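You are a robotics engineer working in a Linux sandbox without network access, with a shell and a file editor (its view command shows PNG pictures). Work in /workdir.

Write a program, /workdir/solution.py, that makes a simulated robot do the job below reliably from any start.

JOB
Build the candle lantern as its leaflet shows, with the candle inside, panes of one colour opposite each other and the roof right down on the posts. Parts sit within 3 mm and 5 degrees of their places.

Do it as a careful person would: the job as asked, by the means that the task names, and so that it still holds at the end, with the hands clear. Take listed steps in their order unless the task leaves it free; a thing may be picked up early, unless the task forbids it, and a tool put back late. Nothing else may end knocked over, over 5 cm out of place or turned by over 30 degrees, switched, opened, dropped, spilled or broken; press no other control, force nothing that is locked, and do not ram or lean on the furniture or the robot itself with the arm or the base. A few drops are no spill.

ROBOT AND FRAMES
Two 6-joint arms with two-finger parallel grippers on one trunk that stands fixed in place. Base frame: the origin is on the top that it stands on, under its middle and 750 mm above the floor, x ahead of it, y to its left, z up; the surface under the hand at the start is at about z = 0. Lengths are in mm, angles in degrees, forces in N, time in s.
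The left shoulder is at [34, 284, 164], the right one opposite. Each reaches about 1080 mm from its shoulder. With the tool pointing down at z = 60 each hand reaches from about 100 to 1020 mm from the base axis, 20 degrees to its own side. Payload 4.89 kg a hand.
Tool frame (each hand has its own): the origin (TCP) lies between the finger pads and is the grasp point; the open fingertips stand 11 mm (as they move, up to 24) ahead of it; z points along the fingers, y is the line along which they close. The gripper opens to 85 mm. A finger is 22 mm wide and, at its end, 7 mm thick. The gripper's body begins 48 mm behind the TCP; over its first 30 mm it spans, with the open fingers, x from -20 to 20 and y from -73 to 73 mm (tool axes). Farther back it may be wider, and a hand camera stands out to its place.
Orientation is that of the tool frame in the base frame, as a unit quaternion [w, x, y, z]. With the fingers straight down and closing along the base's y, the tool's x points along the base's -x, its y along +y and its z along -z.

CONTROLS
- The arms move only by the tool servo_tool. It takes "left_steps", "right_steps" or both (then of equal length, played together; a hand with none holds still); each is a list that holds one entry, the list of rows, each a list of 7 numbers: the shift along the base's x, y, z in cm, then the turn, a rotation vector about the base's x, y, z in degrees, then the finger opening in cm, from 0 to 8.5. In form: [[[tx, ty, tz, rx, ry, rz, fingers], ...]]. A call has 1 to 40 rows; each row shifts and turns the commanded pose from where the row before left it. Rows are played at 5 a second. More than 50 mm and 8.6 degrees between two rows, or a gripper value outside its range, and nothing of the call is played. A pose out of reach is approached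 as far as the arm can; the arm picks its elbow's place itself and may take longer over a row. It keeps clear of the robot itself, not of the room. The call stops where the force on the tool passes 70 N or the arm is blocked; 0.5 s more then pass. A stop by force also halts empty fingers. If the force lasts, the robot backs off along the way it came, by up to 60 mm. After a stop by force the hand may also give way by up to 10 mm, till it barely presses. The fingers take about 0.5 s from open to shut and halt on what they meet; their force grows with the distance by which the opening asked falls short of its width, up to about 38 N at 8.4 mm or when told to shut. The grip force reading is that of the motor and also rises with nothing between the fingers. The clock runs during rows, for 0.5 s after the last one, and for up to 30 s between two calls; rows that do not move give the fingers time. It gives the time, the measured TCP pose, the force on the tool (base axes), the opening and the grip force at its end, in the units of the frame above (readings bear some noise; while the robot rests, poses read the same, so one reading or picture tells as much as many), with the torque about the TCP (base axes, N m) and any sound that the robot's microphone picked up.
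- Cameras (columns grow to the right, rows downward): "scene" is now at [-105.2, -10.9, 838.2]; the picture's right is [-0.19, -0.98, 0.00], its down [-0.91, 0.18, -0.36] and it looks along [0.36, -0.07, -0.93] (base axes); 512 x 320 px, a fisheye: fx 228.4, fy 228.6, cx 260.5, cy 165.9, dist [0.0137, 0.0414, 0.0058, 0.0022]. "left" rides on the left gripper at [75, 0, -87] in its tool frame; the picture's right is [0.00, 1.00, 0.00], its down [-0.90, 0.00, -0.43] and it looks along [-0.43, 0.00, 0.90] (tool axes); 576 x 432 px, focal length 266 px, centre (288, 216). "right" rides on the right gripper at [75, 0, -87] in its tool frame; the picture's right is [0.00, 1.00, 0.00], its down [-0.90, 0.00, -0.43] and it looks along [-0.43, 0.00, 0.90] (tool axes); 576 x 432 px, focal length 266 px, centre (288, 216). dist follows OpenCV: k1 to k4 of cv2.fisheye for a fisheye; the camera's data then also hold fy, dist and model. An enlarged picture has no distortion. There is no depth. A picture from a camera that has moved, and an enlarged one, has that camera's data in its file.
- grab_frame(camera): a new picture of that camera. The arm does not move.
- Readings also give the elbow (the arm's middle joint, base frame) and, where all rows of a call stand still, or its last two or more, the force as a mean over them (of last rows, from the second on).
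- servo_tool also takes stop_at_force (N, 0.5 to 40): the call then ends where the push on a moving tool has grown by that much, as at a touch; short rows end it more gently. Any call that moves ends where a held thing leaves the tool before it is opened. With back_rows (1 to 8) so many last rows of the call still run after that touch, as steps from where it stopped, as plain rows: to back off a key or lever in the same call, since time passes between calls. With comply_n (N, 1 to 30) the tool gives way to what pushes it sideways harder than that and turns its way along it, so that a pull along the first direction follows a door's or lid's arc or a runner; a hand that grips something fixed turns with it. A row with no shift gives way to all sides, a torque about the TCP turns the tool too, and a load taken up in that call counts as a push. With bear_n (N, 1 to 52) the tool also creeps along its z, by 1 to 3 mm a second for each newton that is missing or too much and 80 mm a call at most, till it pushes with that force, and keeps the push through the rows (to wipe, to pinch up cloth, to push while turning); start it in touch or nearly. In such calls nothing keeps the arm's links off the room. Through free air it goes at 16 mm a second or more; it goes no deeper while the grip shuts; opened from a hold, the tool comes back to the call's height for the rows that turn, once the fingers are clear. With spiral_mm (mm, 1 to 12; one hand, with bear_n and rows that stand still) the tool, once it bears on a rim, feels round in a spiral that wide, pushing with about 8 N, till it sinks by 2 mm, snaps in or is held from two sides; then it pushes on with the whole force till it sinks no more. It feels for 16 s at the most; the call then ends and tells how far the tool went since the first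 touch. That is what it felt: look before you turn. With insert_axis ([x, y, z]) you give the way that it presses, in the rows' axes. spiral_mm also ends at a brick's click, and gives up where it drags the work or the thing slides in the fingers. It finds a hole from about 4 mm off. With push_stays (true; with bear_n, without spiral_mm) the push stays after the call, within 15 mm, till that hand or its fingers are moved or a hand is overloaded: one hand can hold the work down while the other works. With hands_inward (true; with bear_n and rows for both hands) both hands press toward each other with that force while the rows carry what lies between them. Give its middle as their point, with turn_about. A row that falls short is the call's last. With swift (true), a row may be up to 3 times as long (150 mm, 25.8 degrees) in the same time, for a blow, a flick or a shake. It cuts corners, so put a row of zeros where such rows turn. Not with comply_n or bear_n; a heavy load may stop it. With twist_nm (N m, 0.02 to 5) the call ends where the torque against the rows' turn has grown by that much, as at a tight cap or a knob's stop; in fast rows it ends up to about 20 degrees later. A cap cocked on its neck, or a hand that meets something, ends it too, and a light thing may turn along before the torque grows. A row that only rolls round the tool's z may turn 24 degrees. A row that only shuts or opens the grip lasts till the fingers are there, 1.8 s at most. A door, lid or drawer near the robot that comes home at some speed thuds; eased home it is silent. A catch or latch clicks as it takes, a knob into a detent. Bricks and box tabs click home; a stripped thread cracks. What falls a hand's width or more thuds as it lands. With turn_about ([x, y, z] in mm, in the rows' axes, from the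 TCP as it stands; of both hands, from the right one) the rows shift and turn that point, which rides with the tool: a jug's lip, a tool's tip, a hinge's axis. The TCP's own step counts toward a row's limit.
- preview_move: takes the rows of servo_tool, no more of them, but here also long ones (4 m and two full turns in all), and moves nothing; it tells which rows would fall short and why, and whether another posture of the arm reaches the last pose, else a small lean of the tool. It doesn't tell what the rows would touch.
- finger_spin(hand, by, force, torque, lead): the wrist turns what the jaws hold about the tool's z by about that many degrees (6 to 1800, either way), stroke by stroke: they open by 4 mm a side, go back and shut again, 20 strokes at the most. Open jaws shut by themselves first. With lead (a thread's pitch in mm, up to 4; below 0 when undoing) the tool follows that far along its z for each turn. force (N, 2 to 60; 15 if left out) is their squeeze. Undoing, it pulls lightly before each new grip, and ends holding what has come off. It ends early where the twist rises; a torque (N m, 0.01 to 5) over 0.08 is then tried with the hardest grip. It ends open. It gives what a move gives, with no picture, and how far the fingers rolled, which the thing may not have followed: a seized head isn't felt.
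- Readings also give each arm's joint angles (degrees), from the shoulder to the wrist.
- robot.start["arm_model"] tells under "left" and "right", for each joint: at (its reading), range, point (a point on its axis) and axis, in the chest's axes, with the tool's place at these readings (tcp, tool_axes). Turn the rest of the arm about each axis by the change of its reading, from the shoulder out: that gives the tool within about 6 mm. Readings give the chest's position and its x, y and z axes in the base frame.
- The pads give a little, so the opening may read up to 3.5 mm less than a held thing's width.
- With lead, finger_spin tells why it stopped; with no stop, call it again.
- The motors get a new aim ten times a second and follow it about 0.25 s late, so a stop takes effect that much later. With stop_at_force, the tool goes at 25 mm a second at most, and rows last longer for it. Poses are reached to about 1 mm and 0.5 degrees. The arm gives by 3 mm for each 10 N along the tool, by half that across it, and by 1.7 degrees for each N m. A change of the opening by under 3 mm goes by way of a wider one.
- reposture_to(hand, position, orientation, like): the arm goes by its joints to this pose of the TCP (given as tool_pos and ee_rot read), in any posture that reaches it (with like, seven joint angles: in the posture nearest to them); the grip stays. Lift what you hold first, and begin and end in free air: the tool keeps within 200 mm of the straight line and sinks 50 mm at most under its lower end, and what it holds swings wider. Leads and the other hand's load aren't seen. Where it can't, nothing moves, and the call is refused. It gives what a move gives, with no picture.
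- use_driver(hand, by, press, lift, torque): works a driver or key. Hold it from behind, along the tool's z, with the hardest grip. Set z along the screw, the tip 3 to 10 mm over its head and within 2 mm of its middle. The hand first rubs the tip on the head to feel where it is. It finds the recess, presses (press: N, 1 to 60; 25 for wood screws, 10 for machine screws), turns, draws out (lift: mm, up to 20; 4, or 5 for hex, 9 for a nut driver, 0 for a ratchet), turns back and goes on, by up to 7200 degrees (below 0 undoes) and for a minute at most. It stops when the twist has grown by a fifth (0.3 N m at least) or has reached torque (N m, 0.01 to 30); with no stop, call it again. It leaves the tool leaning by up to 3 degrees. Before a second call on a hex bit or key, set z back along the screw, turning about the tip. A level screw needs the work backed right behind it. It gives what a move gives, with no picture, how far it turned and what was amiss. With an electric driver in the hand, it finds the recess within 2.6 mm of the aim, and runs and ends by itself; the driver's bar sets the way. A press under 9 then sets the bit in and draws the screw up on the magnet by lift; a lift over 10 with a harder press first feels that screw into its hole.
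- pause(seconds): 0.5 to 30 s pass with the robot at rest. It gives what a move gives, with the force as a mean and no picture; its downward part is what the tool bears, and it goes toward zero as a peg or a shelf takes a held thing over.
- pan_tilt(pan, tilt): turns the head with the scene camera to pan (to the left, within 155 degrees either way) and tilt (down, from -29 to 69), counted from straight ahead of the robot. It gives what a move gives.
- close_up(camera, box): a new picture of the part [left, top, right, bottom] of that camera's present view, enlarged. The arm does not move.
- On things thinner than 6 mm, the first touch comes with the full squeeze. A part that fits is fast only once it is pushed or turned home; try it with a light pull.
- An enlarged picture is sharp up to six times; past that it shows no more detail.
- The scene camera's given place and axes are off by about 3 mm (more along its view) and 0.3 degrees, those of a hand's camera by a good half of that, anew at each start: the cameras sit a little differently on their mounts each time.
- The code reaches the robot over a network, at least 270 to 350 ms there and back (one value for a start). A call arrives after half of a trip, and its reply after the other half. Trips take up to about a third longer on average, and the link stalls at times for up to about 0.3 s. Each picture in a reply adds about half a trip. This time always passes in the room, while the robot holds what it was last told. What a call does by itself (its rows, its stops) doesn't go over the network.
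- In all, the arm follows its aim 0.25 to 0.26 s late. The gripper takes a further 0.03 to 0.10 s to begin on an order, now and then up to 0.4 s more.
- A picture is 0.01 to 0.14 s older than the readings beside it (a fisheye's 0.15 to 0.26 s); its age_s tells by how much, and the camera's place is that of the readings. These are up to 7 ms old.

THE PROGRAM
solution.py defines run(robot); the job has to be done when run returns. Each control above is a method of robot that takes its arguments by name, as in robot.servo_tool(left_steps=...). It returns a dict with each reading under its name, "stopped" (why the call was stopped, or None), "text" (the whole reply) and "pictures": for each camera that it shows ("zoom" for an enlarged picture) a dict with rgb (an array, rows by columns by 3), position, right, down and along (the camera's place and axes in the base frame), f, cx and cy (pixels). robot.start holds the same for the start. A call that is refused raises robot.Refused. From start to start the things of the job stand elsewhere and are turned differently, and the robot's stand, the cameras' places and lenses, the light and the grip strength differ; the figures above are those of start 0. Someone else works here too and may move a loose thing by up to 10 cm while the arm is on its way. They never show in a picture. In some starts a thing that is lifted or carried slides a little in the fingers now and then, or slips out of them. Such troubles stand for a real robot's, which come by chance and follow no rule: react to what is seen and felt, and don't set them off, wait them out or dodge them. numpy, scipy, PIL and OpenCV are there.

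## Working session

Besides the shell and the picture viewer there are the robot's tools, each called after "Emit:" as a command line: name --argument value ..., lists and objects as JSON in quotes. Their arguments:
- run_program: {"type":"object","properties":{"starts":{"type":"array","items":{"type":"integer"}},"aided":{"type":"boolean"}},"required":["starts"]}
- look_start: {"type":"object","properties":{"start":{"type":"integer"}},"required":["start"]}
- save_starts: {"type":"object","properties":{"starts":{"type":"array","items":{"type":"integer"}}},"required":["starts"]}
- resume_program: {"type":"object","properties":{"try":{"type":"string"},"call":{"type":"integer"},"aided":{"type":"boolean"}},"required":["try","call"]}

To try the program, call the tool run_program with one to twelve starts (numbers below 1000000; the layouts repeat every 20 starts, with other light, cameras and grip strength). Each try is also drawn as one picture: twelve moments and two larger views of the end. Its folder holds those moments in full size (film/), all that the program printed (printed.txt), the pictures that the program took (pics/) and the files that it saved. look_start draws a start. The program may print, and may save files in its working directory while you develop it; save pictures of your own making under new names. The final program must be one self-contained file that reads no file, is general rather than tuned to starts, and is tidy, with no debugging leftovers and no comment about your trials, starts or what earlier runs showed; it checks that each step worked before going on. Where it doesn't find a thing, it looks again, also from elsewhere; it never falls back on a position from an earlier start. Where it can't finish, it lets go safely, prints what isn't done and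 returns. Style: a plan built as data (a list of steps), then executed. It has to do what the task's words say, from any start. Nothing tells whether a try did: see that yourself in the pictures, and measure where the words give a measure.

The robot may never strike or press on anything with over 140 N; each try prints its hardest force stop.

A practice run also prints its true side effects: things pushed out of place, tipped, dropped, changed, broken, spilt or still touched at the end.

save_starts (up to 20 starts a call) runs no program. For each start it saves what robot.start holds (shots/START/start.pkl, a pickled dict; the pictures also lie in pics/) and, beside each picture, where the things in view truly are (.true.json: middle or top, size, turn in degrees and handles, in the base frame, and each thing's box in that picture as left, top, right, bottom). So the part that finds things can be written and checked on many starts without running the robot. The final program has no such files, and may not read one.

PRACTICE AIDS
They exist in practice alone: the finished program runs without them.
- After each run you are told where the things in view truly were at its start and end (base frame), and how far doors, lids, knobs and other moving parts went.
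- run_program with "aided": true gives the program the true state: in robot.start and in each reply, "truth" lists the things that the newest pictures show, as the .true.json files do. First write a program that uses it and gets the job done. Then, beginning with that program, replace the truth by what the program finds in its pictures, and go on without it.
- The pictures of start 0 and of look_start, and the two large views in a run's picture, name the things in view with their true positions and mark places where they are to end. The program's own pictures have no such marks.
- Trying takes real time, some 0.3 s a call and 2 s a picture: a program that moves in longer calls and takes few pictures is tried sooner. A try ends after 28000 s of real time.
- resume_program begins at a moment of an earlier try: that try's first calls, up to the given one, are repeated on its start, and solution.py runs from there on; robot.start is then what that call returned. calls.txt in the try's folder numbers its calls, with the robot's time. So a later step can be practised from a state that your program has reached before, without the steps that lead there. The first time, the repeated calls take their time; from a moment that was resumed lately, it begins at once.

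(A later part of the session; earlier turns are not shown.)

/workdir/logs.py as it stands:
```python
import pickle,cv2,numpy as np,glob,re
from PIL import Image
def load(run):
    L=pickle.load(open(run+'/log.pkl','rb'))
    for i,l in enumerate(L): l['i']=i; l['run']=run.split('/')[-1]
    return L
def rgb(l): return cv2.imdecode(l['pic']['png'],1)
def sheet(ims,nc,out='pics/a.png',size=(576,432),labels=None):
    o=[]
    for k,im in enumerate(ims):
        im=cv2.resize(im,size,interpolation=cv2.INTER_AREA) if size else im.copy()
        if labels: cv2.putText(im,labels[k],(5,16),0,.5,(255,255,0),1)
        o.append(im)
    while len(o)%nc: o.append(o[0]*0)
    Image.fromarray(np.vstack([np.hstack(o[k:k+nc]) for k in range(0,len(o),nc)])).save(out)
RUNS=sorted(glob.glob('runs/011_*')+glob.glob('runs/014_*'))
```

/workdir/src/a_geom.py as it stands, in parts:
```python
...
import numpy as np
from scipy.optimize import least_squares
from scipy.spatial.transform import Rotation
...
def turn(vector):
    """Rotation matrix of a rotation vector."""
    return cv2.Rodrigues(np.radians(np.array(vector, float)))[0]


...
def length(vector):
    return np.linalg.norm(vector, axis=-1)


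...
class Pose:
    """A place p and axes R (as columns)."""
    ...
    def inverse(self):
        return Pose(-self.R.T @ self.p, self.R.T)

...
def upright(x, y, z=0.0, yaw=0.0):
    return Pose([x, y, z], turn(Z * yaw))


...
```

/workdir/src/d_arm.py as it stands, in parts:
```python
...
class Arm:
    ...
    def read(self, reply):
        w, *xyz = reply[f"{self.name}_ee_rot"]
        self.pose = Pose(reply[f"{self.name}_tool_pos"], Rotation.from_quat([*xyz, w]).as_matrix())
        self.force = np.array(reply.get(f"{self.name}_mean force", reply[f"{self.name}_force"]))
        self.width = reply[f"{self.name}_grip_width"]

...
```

```bash
cd /workdir; python3 -c "
from logs import *
L=load('runs/014_start4')
print([(l['i'],l['tag'],l['hand']) for l in L])
sheet([rgb(L[i]) for i in (2,3,6,7,8,9)],3,'pics/a.png',labels=[L[i]['tag'] for i in (2,3,6,7,8,9)])
print(L[2]['truth'][:3])
"; cat t2.py
```

```text
[(0, 'start', 'left'), (1, 'start', 'right'), (2, 'survey', 'left'), (3, 'survey', 'right'), (4, 'scene', None), (5, 'scene', None), (6, 'scene', None), (7, 'cal', 'right'), (8, 'cal', 'right'), (9, 'cal', 'right'), (10, 'cal', 'right'), (11, 'hover candle', 'right'), (12, 'held0 candle', 'right'), (13, 'carried candle', 'right'), (14, 'above candle', 'right'), (15, 'target candle', 'right'), (16, 'seated candle', 'right'), (17, 'after candle', 'right'), (18, 'hover post', 'right'), (19, 'held0 post', 'right'), (20, 'carried post', 'right'), (21, 'above post', 'right'), (22, 'target post', 'right'), (23, 'seated post', 'right'), (24, 'after post', 'right'), (25, 'cal', 'left'), (26, 'cal', 'left'), (27, 'cal', 'left'), (28, 'cal', 'left'), (29, 'hover post', 'left'), (30, 'held0 post', 'left'), (31, 'carried post', 'left'), (32, 'above post', 'left'), (33, 'target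 post', 'left'), (34, 'seated post', 'left'), (35, 'after post', 'left'), (36, 'hover post', 'left'), (37, 'held0 post', 'left'), (38, 'carried post', 'left'), (39, 'above post', 'left'), (40, 'target post', 'left'), (41, 'seated post', 'left'), (42, 'after post', 'left'), (43, 'hover post', 'left'), (44, 'held0 post', 'left'), (45, 'carried post', 'left'), (46, 'above post', 'left'), (47, 'target post', 'left'), (48, 'seated post', 'left'), (49, 'after post', 'left'), (50, 'hover pane', 'right'), (51, 'held0 pane', 'right'), (52, 'carried pane', 'right'), (53, 'above pane', 'right'), (54, 'target pane', 'right'), (55, 'seated pane', 'right'), (56, 'after pane', 'right'), (57, 'hover pane', 'right'), (58, 'held0 pane', 'right'), (59, 'carried pane', 'right'), (60, 'above pane', 'right'), (61, 'target pane', 'right'), (62, 'seated pane', 'right'), (63, 'after pane', 'right'), (64, 'hover pane', 'right'), (65, 'held0 pane', 'right'), (66, 'carried pane', 'right'), (67, 'above pane', 'right'), (68, 'target pane', 'right'), (69, 'seated pane', 'right'), (70, 'after pane', 'right'), (71, 'hover pane', 'right'), (72, 'held0 pane', 'right'), (73, 'carried pane', 'right'), (74, 'above pane', 'right'), (75, 'target pane', 'right'), (76, 'seated pane', 'right'), (77, 'after pane', 'right'), (78, 'hover roof', 'right'), (79, 'held0 roof', 'right'), (80, 'carried roof', 'right'), (81, 'above roof', 'right'), (82, 'target roof', 'right'), (83, 'seated roof', 'right'), (84, 'after roof', 'right'), (85, 'final', 'right')]
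[{'name': 'lantern base', 'centre': [367.0, -112.0, 14.0], 'size': [116.0, 116.0, 28.0], 'yaw': -26.0, 'tilt': 0, 'foot_top_z': [0.0, 28.0]}, {'name': 'lantern post', 'centre': [444.0, 103.0, 69.0], 'size': [18.0, 18.0, 119.0], 'yaw': -66.0, 'tilt': 0, 'foot_top_z': [9.0, 128.0]}, {'name': 'lantern post', 'centre': [420.0, 158.0, 69.0], 'size': [18.0, 18.0, 119.0], 'yaw': -66.0, 'tilt': 0, 'foot_top_z': [9.0, 128.0]}]
exec(open('src/a_geom.py').read())
import pickle
cal=pickle.load(open('runs/005_start0/cal.pkl','rb'))
# socket inner edges
pts=[];tan=[]
for sx in(-40,40):
  for sy in(-40,40):
    for k in range(4):
      R=turn(Z*90*k)
      for a in np.linspace(-5,5,9):
        pts.append(np.array([sx,sy,27.2])+R@[6.65,a,0]); tan.append(R@Y)
for k in range(4):
    R=turn(Z*90*k)
    for a in np.linspace(-54,54,30):
        pts.append(R@[57.8,a,27.8]); tan.append(R@Y)
pts=np.array(pts);tan=np.array(tan)
def proj(cam,c,P):
    q=cam.inverse()(P); return q[:,:2]/q[:,2:]*c['f']+[c['cx'],c['cy']]
def camof(c):
    return Pose(c['position'],Rotation.from_matrix(np.array([c['right'],c['down'],c['along']]).T).as_matrix())
obs=[]
for h,p,R,c,j in cal:
    img=cv2.GaussianBlur(np.log(c['rgb'].astype(np.float32)+10),(0,0),0.8)
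    cam=camof(c); pose=upright(313,-35,0,-22)
    for L in (14,6,3,2):
        uv=proj(cam,c,pose(pts)); t=unit(proj(cam,c,pose(pts+tan))-uv); n=t[:,::-1]*[1,-1]
        d=np.arange(-L-1,L+1.1,0.25)
        g=uv[:,None]+d[None,:,None]*n[:,None]-0.5
        pr=sum(cv2.remap(img,(g[...,0]+k*t[:,None,0]).astype(np.float32),(g[...,1]+k*t[:,None,1]).astype(np.float32),cv2.INTER_CUBIC) for k in(-1,0,1))/3
        s=np.linalg.norm(pr[:,4:]-pr[:,:-4],axis=-1); dd=d[2:-2]
        k=s.argmax(1); m=uv+dd[k,None]*n; w=np.minimum(s.max(1)/0.1,1)
        f=lambda x:((proj(cam,c,pose.nudged([x[0],x[1],0,0,0,x[2]])(pts))-m)*n).sum(1)*w
        x=least_squares(f,np.zeros(3),loss='cauchy',f_scale=L/6).x
        pose=pose.nudged([x[0],x[1],0,0,0,x[2]])
    print(h,np.round(pose.p[:2],2),round(pose.yaw,2),np.round(np.median(abs(f(np.zeros(3)))),2))
    obs.append((h,Pose(p,R),cam,c,m,n,w))
NOM=Pose([75,0,-88],np.array([[0,1,0],[-0.9028,0,-0.4301],[-0.4301,0,0.9028]]).T)
for hand in('left','right'):
  for mode in('cam','tool'):
    O=[o for o in obs if o[0]==hand]
    def res(x,sep=False):
        r=[]
        for h,T,cam,c,m,n,w in O:
            C=(cam*NOM.inverse() if mode=='cam' else T).nudged([*x[3:6],0,0,0])*NOM.nudged([0,0,0,*x[6:9]])
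            r.append(((proj(C,c,upright(313+x[0],-35+x[1],x[9],-22+x[2])(pts))-m)*n).sum(1)*w)
        return r if sep else np.concatenate(r+[x[9:10]*0.01])
    s=least_squares(res,np.zeros(10),loss='cauchy',f_scale=0.5)
    print(hand,mode,np.round(s.x,2),round(s.cost,1),[round(float(np.median(abs(r))),2) for r in res(s.x,True)])
print()
for hand in('left','right'):
  for usef in (0,1):
    O=[o for o in obs if o[0]==hand]
    def res(x,sep=False):
        r=[]
        for h,T,cam,c,m,n,w in O:
            C=T*NOM.nudged(x[3:9]); c2=dict(c); c2['f']=c['f']*(1+x[9]/100*usef)
            P=pts.copy(); inner=np.arange(len(pts))<144
            nrm=np.cross(tan,Z)
            P=P+nrm*np.where(inner,x[10],x[11])[:,None]
            r.append(((proj(C,c2,upright(313+x[0],-35+x[1],0,-22+x[2])(P))-m)*n).sum(1)*w)
        return r if sep else np.concatenate(r+[x[3:6]/2,x[6:9]/0.25,x[9:10]*0.01])
    s=least_squares(res,np.zeros(12),loss='cauchy',f_scale=0.5)
    print(hand,np.round(s.x,2),round(s.cost,1),[round(float(np.median(abs(r))),2) for r in res(s.x,True)])
```

View /workdir/pics/a.png

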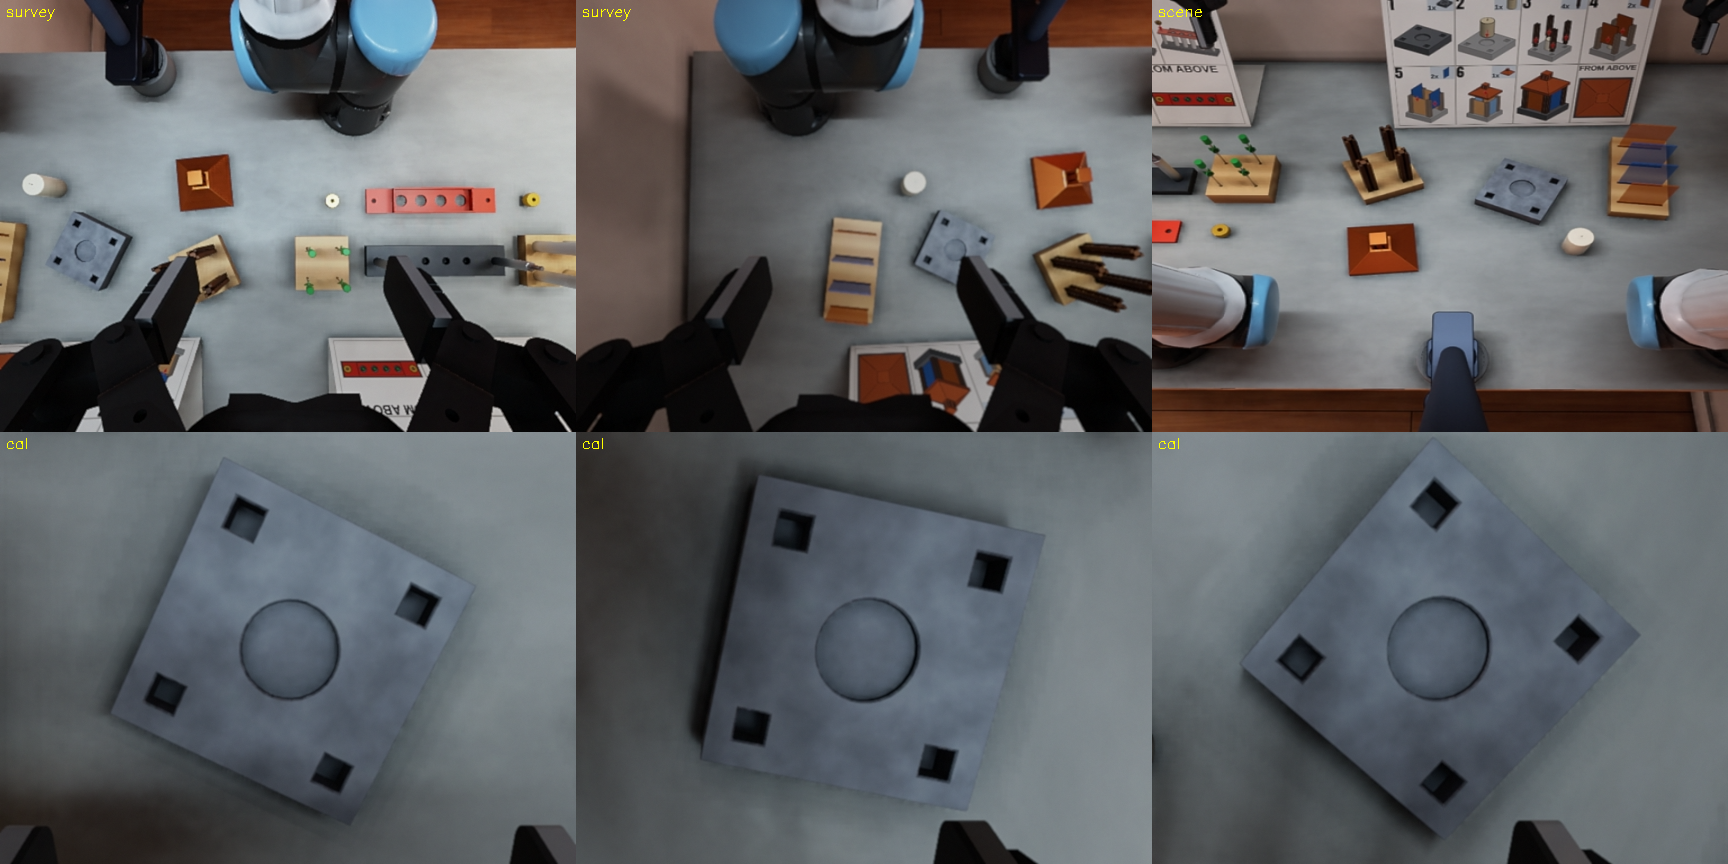

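```bash
cd /workdir; python3 -c "
from logs import *
L=load('runs/014_start4')
I=(11,12,14,17,18,19,21,24,43,44,46,49)
sheet([rgb(L[i]) for i in I],4,'pics/a.png',size=(480,360),labels=[L[i]['tag'] for i in I])
I=(50,51,53,56,71,72,74,77,78,79,81,84)
sheet([rgb(L[i]) for i in I],4,'pics/b.png',size=(480,360),labels=[L[i]['tag'] for i in I])
"
```

```text
(no output)
```

View /workdir/pics/a.png

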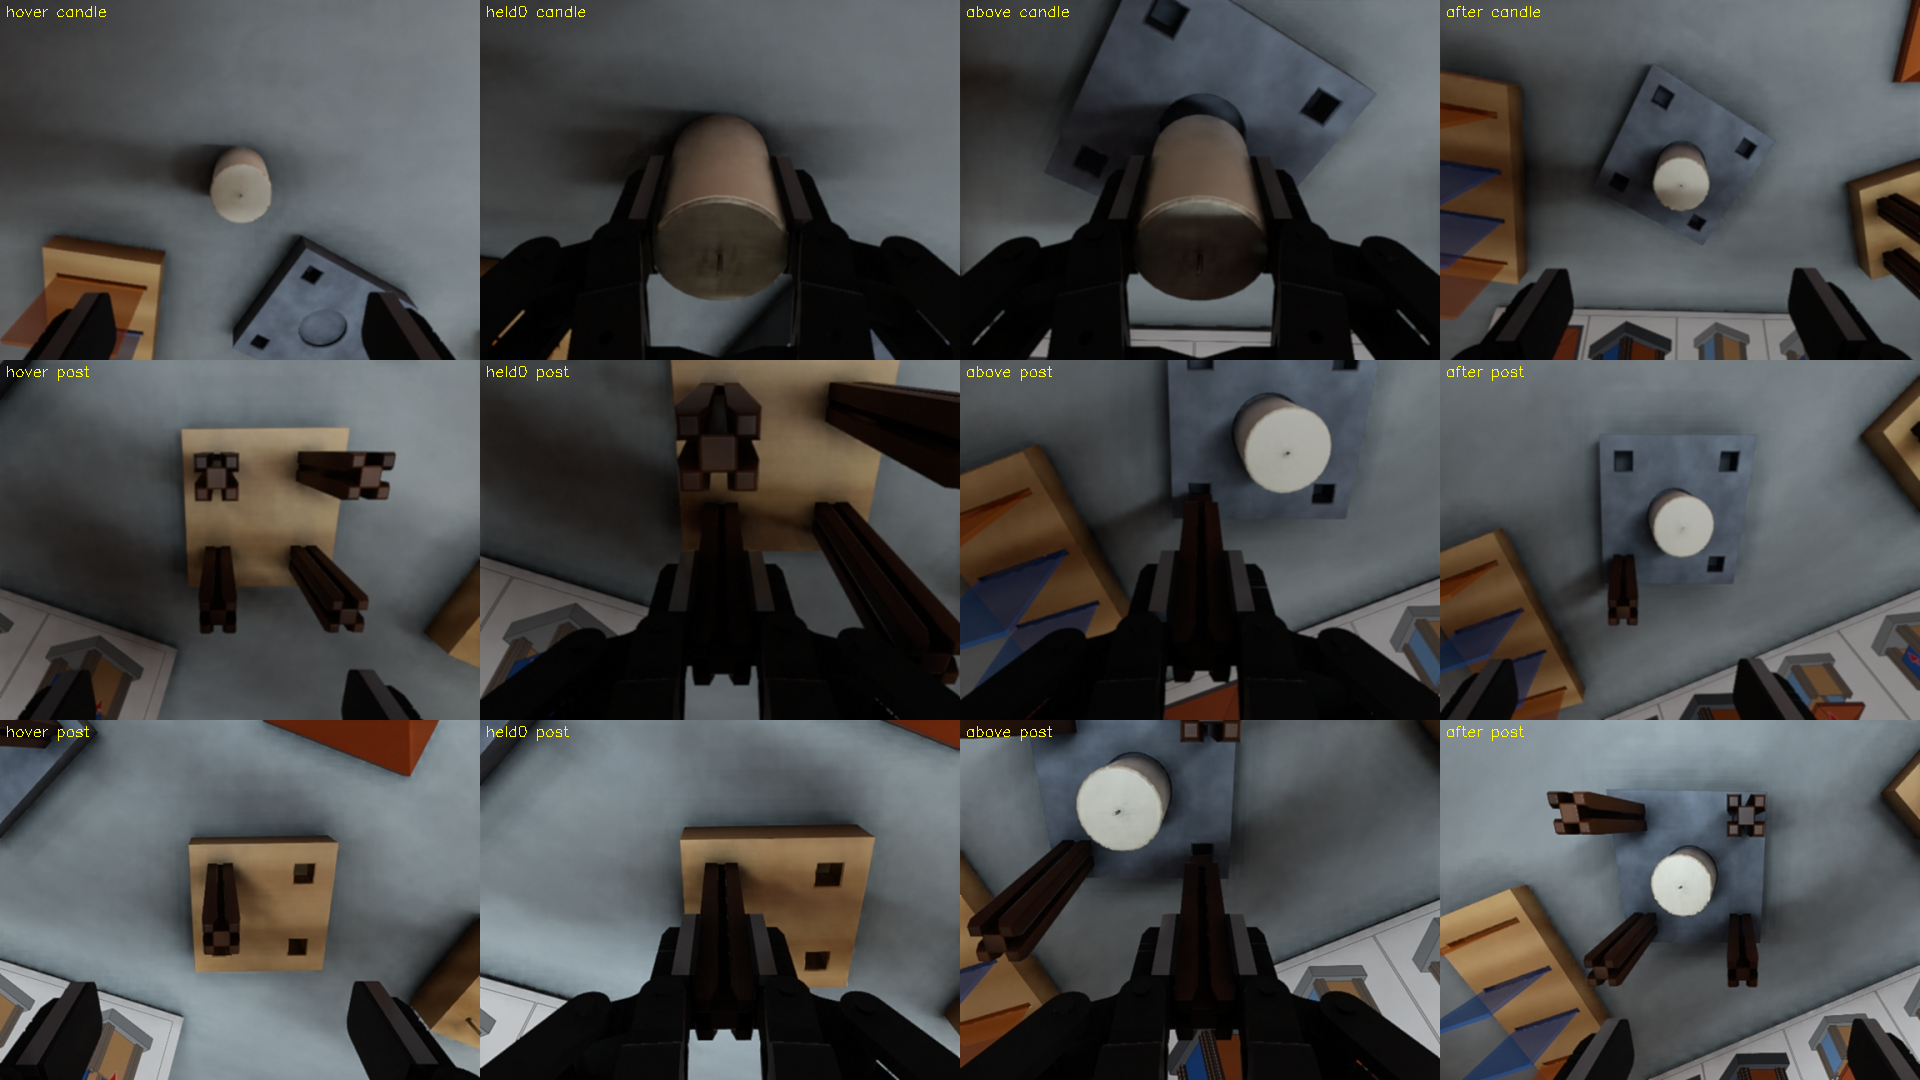

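View /workdir/pics/b.png

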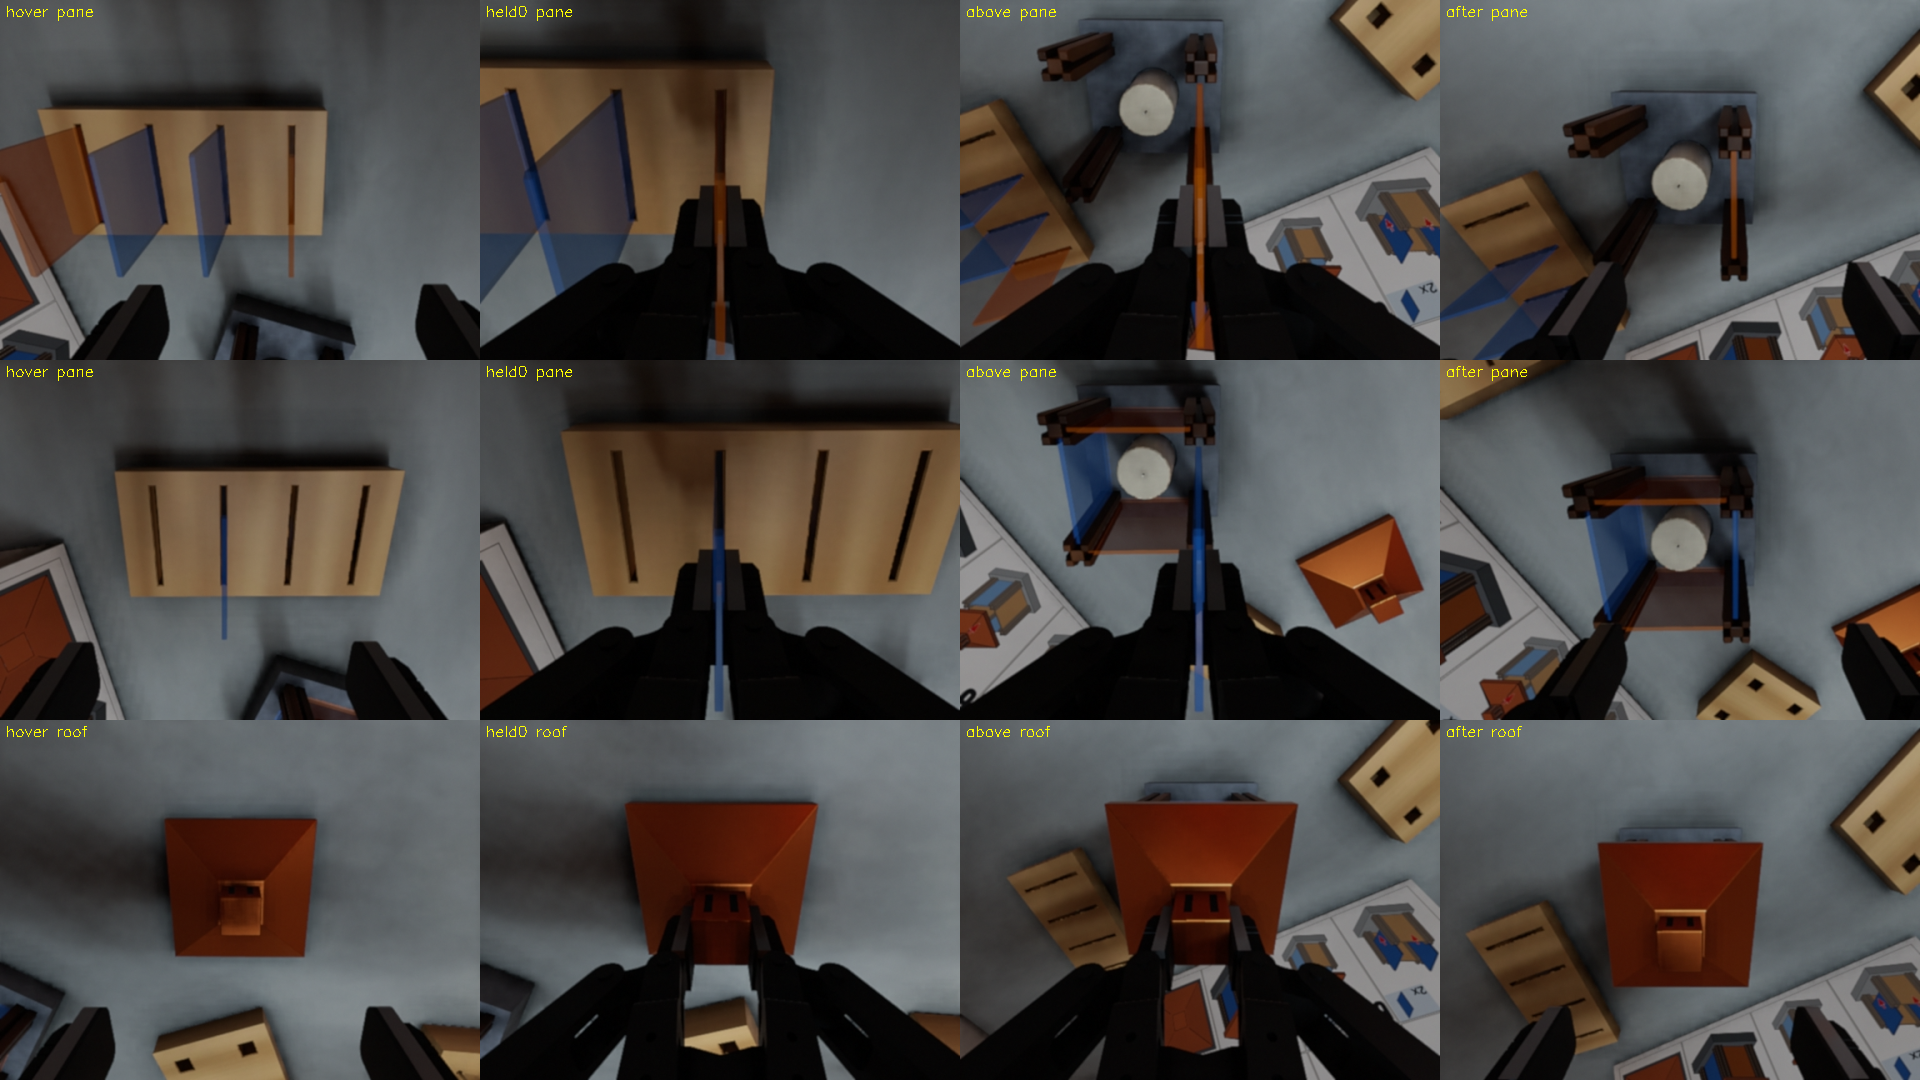

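```bash
cd /workdir; head -30 runs/014_start4/calls.txt | cut -c1-260; ls runs/014_start4/pics | head -5; ls runs/014_start4/pics | wc -l; python3 -c "
from logs import *
for r in RUNS[:10]:
    L=load(r)
    print(r,[round(l['width'],1) for l in L if l['tag'].startswith(('held0','above'))])
print({k:v for k,v in L[7]['pic'].items() if k!='png'})
print({k:v for k,v in L[6]['pic'].items() if k!='png'})
"; cat runs/014_start*/printed.txt | grep -E "SLIDE|^(pane|post|candle|roof) " | grep -B1 SLIDE | cut -c1-150 | head -70
```

```text
1 0.3 s grab_frame
2 1.6 s servo_tool
3 1.9 s grab_frame
4 3.5 s servo_tool
5 6.4 s servo_tool
6 6.8 s grab_frame
7 9.7 s servo_tool
8 10.1 s grab_frame
9 11.7 s pan_tilt
10 12.1 s close_up
11 12.7 s close_up
12 13.3 s close_up
13 14.3 s preview_move
14 14.7 s preview_move
15 15.2 s preview_move
16 18.3 s servo_tool
17 18.7 s close_up
18 19.4 s preview_move
19 23.0 s servo_tool
20 23.3 s close_up
21 24.1 s preview_move
22 29.6 s servo_tool
23 30.0 s close_up
24 30.7 s preview_move
25 34.2 s servo_tool
26 34.5 s close_up
27 35.4 s preview_move
28 35.9 s preview_move
29 38.8 s servo_tool
30 39.2 s close_up
000_left.json
000_left.png
000_right.json
000_right.png
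000_scene.json
178
runs/011_start1 [40.1, 40.1, 17.9, 17.9, 18.3, 18.0, 17.9, 17.9, 18.4, 18.4, 2.8, 2.8, 3.1, 3.1, 2.8, 2.8, 26.1, 26.1]
runs/011_start11 [39.4, 39.4, 18.2, 18.2, 17.7, 17.7, 17.9, 17.9, 18.1, 18.1, 2.8, 2.8, 3.1, 3.1, 2.8, 2.8, 2.7, 2.7, 26.2, 26.2]
runs/014_start10 [39.7, 39.7, 17.8, 17.8, 17.7, 17.7, 17.8, 17.8, 18.1, 18.1, 2.6, 2.6, 2.9, 2.9, 2.5, 2.5, 2.9, 2.9, 25.8, 25.8]
runs/014_start16 [40.0, 40.0, 18.1, 18.1, 18.1, 18.1, 18.0, 18.0, 18.1, 18.1, 2.8, 2.8, 3.0, 3.0, 2.9, 2.9, 3.3, 2.6, 26.1, 26.1]
runs/014_start21 [39.2, 39.2, 18.0, 18.0, 18.2, 18.2, 18.0, 18.0, 18.1, 18.1, 2.8, 2.8, 2.9, 2.9, 2.5, 2.5, 25.9, 25.9]
runs/014_start3 [40.0, 40.0, 18.1, 18.1, 18.3, 18.3, 17.9, 17.9, 18.1, 18.1, 2.6, 2.6, 2.8, 2.8, 2.9, 2.9, 3.1, 3.1, 25.9, 25.9]
runs/014_start4 [39.7, 39.7, 18.2, 18.2, 18.2, 18.2, 17.7, 17.7, 18.3, 18.3, 3.0, 3.0, 2.8, 2.8, 2.8, 2.8, 3.2, 3.2, 26.1, 26.1]
runs/014_start5 [39.4, 39.4, 17.7, 17.7, 17.9, 17.9, 18.0, 18.0, 18.1, 18.1, 2.6, 2.6, 2.7, 2.7, 2.6, 2.6, 2.9, 2.9, 26.1, 26.1]
runs/014_start6 [39.8, 39.8, 18.0, 18.0, 18.1, 18.1, 17.9, 17.9, 18.3, 18.3, 2.8, 2.8, 2.9, 2.9, 2.7, 2.7, 2.7, 2.7, 26.2, 26.2]
runs/014_start7 [39.6, 39.6, 17.8, 17.8, 18.1, 18.1, 18.1, 18.1, 18.1, 18.1, 2.9, 2.9, 2.7, 2.7, 2.7, 2.7, 2.8, 2.8, 25.9, 25.9]
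{'position': array([265.9, -31.2, 300.6]), 'right': array([-5.0e-04,  1.0e+00, -1.3e-03]), 'down': array([9.830e-01, 7.000e-04, 1.837e-01]), 'along': array([ 0.1837, -0.0012, -0.983 ]), 'f': 637.8, 'cx': 292.8, 'cy': 292.8, 'age_s': 0.026}
{'position': array([-104.1,    0. ,  838.2]), 'right': array([-7.e-04, -1.e+00,  0.e+00]), 'down': array([-9.320e-01,  6.000e-04, -3.624e-01]), 'along': array([ 3.624e-01, -2.000e-04, -9.320e-01]), 'f': 504.2, 'cx': 268.8, 'cy': 301.1, 'age_s': 0.207}
roof right [-14.   8.   0.] [30.  8. -0.]
   SLIDE seated tool [-0.3 -2.6 -0.2] world [ 1.6 -2.1  0.1] tilt 0 dyaw 0 w 25.8 
--
roof right [100.  24.   0.] [-36.  24.   0.]
   SLIDE seated tool [-1.   0.6 -2.2] world [ 1.8 -0.6  1.6] tilt 5 dyaw 0 w 26.1 
--
candle left [-8. -0.  0.] [-13.  -0.   0.]
   SLIDE held0 tool [ 0.7 -2.1 -0.5] world [-1.  -2.   0.5] tilt 0 dyaw 0 w 40.0 
   SLIDE carried tool [-0.  -2.4  0.2] world [-0.5 -2.4 -0.2] tilt 0 dyaw 0 w 40.0 
   SLIDE above tool [ 0.5 -2.9  0.2] world [-1.1 -2.7 -0.2] tilt 0 dyaw 0 w 40.0 
   SLIDE seated tool [ 0.2 -2.1 -0.6] world [-0.6 -2.   0.6] tilt 0 dyaw 0 w 40.0 
--
post left [5. 8. 0.] [-13.   8.   0.]
   SLIDE carried tool [-0.4 -0.3  2.8] world [-0.1 -0.3 -2.8] tilt 0 dyaw 0 w 17.9 
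   SLIDE above tool [ 0.  -0.2  2.1] world [-0.4 -0.2 -2.1] tilt 0 dyaw 0 w 17.9 
--
pane right [-69.   8.   0.] [-13.   8.   0.]
   SLIDE carried tool [ 0.1 -0.4  7. ] world [-1.2 -0.2 -6.9] tilt 1 dyaw 0 w 3.1 
   SLIDE above tool [-0.  -0.7  6.2] world [-1.  -0.5 -6.1] tilt 1 dyaw 0 w 3.1 
   SLIDE seated tool [-0.4 -0.6  5.4] world [-0.6 -0.5 -5.4] tilt 2 dyaw 0 w 3.1 
--
post left [24. -0.  0.] [-26.  -0.   0.]
   SLIDE carried tool [-0.5  0.9  4.1] world [ 0.8  0.6 -4.1] tilt 0 dyaw 0 w 18.2 
   SLIDE above tool [-0.7  0.8  3.6] world [ 0.9  0.4 -3.6] tilt 0 dyaw 0 w 18.2 
   SLIDE seated tool [-0.8  0.1  3.3] world [ 0.7 -0.3 -3.3] tilt 0 dyaw 0 w 18.2 
post left [-66.  -0.   0.] [-26.  -0.   0.]
   SLIDE above tool [-0.9  0.4  2.5] world [ 1.  -0.  -2.5] tilt 0 dyaw 0 w 17.7 
   SLIDE seated tool [-0.8  0.4  1.8] world [ 0.9  0.  -1.8] tilt 1 dyaw 0 w 17.7 
--
pane right [84. -0.  0.] [-26.  -0.   0.]
   SLIDE carried tool [ 0.1 -0.1  2.2] world [-0.1 -0.1 -2.2] tilt 0 dyaw 0 w 3.0 
   SLIDE above tool [ 0.2 -0.4  2.5] world [-0.3 -0.3 -2.5] tilt 0 dyaw 0 w 3.0 
   SLIDE seated tool [-0.  -0.1  2.1] world [-0.  -0.1 -2.1] tilt 0 dyaw 0 w 3.0 
pane right [84. -0.  0.] [-26.  -0.   0.]
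   SLIDE above tool [ 0.7 -2.3 -0.5] world [-1.6 -1.7  0.5] tilt 0 dyaw 0 w 2.8 
   SLIDE seated tool [ 0.5 -2.4 -0. ] world [-1.5 -1.9 -0. ] tilt 0 dyaw 0 w 2.8 
pane right [84. -0.  0.] [64. -0.  0.]
   SLIDE carried tool [-0.1 -0.2  3.3] world [ 0.2 -0.  -3.3] tilt 0 dyaw 0 w 2.8 
   SLIDE above tool [-0.  -0.1  4.1] world [ 0.1 -0.  -4.1] tilt 0 dyaw 0 w 2.8 
   SLIDE seated tool [-0.  -0.3  3.6] world [ 0.2 -0.1 -3.6] tilt 0 dyaw 0 w 2.8 
--
post left [-22.  -0.   0.] [-41.  -0.   0.]
   SLIDE carried tool [-0.1  2.1  2. ] world [ 1.5  1.5 -2. ] tilt 0 dyaw 0 w 18.1 
   SLIDE above tool [0.4 1.8 2.2] world [ 0.9  1.6 -2.2] tilt 0 dyaw 0 w 18.1 
   SLIDE seated tool [0.3 1.9 2.2] world [ 1.   1.7 -2.2] tilt 1 dyaw 0 w 18.1 
--
post left [-22.  -0.   0.] [-41.  -0.   0.]
   SLIDE held0 tool [-0.2 -2.3 -0.5] world [-0.7 -2.2  0.5] tilt 0 dyaw 1 w 18.1 
   SLIDE carried tool [-0.3 -1.9  2.2] world [-1.  -1.6 -2.2] tilt 0 dyaw 1 w 18.1 
   SLIDE above tool [-0.3 -2.2  2.1] world [-1.2 -1.9 -2.1] tilt 0 dyaw 1 w 18.1 
   SLIDE seated tool [-0.7 -1.6  1.9] world [-0.5 -1.7 -1.9] tilt 1 dyaw 0 w 18.1 
--
pane right [55. -0.  0.] [49. -0.  0.]
   SLIDE carried tool [ 0.5  1.4 13.9] world [ -1.4   0.6 -13.9] tilt 0 dyaw 0 w 2.7 
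   SLIDE above tool [ 0.4  2.2 14. ] world [ -2.    1.2 -14. ] tilt 0 dyaw 0 w 2.7 
   SLIDE seated tool [ 0.9  2.3 13.9] world [ -2.3   0.9 -13.9] tilt 0 dyaw 0 w 2.7 
--
pane right [55. -0.  0.] [-41.  -0.   0.]
   SLIDE carried tool [-0.4  0.1 10.3] world [  0.4  -0.2 -10.3] tilt 0 dyaw 0 w 2.8 
   SLIDE above tool [-0.1  0.1 11.1] world [  0.1  -0.  -11.1] tilt 0 dyaw 0 w 2.8 
   SLIDE seated tool [-0.  -0.2 11. ] world [ -0.1  -0.2 -11. ] tilt 0 dyaw 0 w 2.8 
roof right [122.  -0.   0.] [49. -0.  0.]
   SLIDE held0 tool [-0.2  2.2 -0. ] world [-2. -1.  0.] tilt 0 dyaw 0 w 25.9 
   SLIDE above tool [-1.   1.9  0.2] world [-0.9  2.  -0.2] tilt 0 dyaw 0 w 25.9 
   SLIDE seated tool [-0.5  2.3 -0. ] world [-1.4  1.8  0. ] tilt 0 dyaw 0 w 25.9 
```

```bash
cd /workdir; rm -f src/c_stub.py
sed -i 's/^from scipy.optimize import least_squares/from scipy.optimize import least_squares\nfrom scipy.spatial import ConvexHull/' src/a_geom.py
cat > src/b_kit.py <<'EOF'
# ---------------------------------------------------------------- the kit

QUARTERS = [upright(0, 0, 0, yaw) for yaw in (0, 90, 180, 270)]
BLOCK_SOCKETS = [quarter * upright(30, 30, 9) for quarter in QUARTERS]
RACK_SLOTS = [upright(0, y, 8) for y in (-72, -24, 24, 72)]
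RECESS = upright(0, 0, 23)
BASE_SOCKETS = [quarter * upright(40, 40, 9) for quarter in QUARTERS]
GROOVES = [quarter * upright(0, 40, 28) for quarter in QUARTERS]
POST_TOPS = upright(0, 0, 120)


def rectangle(long, wide, z, at=(0, 0)):
    return [(at[0] + i * long / 2, at[1] + j * wide / 2, z) for i, j in ((1, 1), (-1, 1), (-1, -1), (1, -1))]


def circle(diameter, z):
    return [(diameter / 2 * np.cos(a), diameter / 2 * np.sin(a), z) for a in np.radians(range(0, 360, 15))]


class Solid:
    """A convex piece of one stuff, given by rings of corners."""

    def __init__(self, stuff, *rings):
        self.stuff, self.corners = stuff, np.vstack(rings).astype(float)
        self.planes = np.unique(ConvexHull(self.corners).equations.round(4), axis=0)


def box(stuff, long, wide, low, high, at=(0, 0)):
    return Solid(stuff, rectangle(long, wide, low, at), rectangle(long, wide, high, at))


@dataclass(eq=False)
class Kind:
    """A sort of thing. Its origin is the middle of its foot."""
    name: str
    size: tuple
    symmetry: int               # it looks the same after a turn by this angle
    solids: list = ()
    grip_height: float = 0      # of the grasp point above the foot
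    width: float = 0            # between the fingers
    opening: float = 0          # of the fingers round it
    depth: float = 0            # how far it travels inside its seat
    rises: tuple = (0,)         # by how much higher it may be gripped

    def balls(self):
        """Rows of x, y, z and radius, in its own axes, that about fill it."""
        size = np.array(self.size, float)
        radius = max(10, size.min() / 2)
        lines = [np.linspace(-half, half, 1 + int(np.ceil(half / radius)))
                 for half in np.maximum(size / 2 - radius * 0.7, 0)]
        return np.array([[x, y, z + size[2] / 2, radius] for x, y, z in itertools.product(*lines)])


BASE = Kind("base", (116, 116, 28), 90, [box("slate", 116, 116, 0, 27.4)]
            + [box("hole", 13.8, 13.8, 27.4, 27.5, seat.p) for seat in BASE_SOCKETS])
BLOCK = Kind("post block", (104, 104, 28), 90, [box("wood", 104, 104, 0, 27.6)]
             + [box("hole", 13.8, 13.8, 27.6, 27.7, seat.p) for seat in BLOCK_SOCKETS])
RACK = Kind("pane rack", (92, 192, 26), 180, [box("wood", 92, 192, 0, 25.7)]
            + [box("hole", 72, 4.4, 25.7, 25.8, seat.p) for seat in RACK_SLOTS])
CANDLE = Kind("candle", (40, 40, 50), 30, [Solid("wax", circle(40, 0), circle(40, 49.5))],
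              grip_height=38, width=40, opening=62, depth=5)
POST = Kind("post", (18, 18, 119), 90, [box("dark", 12.5, 12.5, 0, 19), box("dark", 8, 8, 19, 119)]
            + [Solid("dark", *(rectangle(side, side, z, quarter([5.5, 5.5, 0])) for side, z in
                               ((7, 19), (7, 115), (4, 119)))) for quarter in QUARTERS],
            grip_height=100, width=18, opening=36, depth=19)
PANE = Kind("pane", (70, 3, 96), 180, [box("glass", 70, 3, 0, 96)],
            grip_height=84, width=3, opening=20, depth=100, rises=(0, 15))
ROOF = Kind("roof", (107, 107, 64), 90,
            [Solid("copper", rectangle(107, 107, 0), rectangle(107, 107, 10), rectangle(30, 30, 40)),
             box("copper", 26, 26, 40, 64)], grip_height=65, width=26, opening=50, depth=8)


@dataclass(eq=False)
class Thing:
    kind: Kind
    place: Pose                 # in the axes of what carries it
    on: object = None           # another thing or an arm; None for the table
    colour: str = ""

    @property
    def pose(self):
        return self.on.pose * self.place if self.on else self.place

    @property
    def middle(self):
        return self.pose(Z * self.kind.size[2] / 2)

    def distance(self, points):
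        """From the box round the thing."""
        beyond = np.abs((points - self.middle) @ self.pose.R) - np.array(self.kind.size) / 2
        return length(np.maximum(beyond, 0)) + np.minimum(beyond.max(-1), 0)


EOF
cat > dev.py <<'EOF'
import glob,time
for f in sorted(glob.glob('src/[a-c]_*.py')): exec(open(f).read())
from logs import *
KINDS={k.name:k for k in (BASE,BLOCK,RACK,CANDLE,POST,PANE,ROOF)}
TN={'lantern base':BASE,'post block':BLOCK,'pane block':RACK,'lantern candle':CANDLE,'lantern roof':ROOF,'lantern post':POST,'lantern pane':PANE}
def picof(l): return dict(l['pic'],rgb=rgb(l))
EOF
cat > t6.py <<'EOF'
exec(open('dev.py').read())
CAMERA_MOUNT = Pose([75, 0, -88], turn(-25.47 * Y) @ turn(90 * Z))
def hand_solids(opening):
    half, tip = opening / 2, 24 - 13 * (opening / 85) ** 2
    out=[]
    for s in (1,-1):
        def ring(x,y0,y1,z): return rectangle(2*x,y1-y0,z,(0,s*(y0+y1)/2))
        out+=[Solid('hand',ring(11,half,half+7.5,tip),ring(11,half,half+8,tip-38)),
              Solid('hand',ring(8,half+6,half+14,tip-12),ring(14,half+2,half+18,tip-38)),
              Solid('hand',ring(18,half+2,half+24,tip-40),ring(20,6,20,-82),ring(14,half+20,half+42,tip-56),ring(14,40,60,-90))]
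    return out+[box('hand',75,80,-140,-78)]
L=load('runs/014_start4'); ims=[]
for i in (2,15,22,54,82,50):
    l=L[i]; im=cv2.convertScaleAbs(rgb(l),alpha=2.0); p=l['pic']
    im=(255*(rgb(l)/255.)**.5).astype(np.uint8)
    for s in hand_solids(l['width']):
        q=CAMERA_MOUNT.inverse()(s.corners); q[:,2]=np.maximum(q[:,2],5); uv=q[:,:2]/q[:,2:]*p['f']+[p['cx'],p['cy']]
        cv2.polylines(im,[cv2.convexHull(uv.astype(np.int32))],True,(0,255,0),1)
    ims.append(im)
sheet(ims,3)
EOF
python3 t6.py
```

```text
(no output)
```

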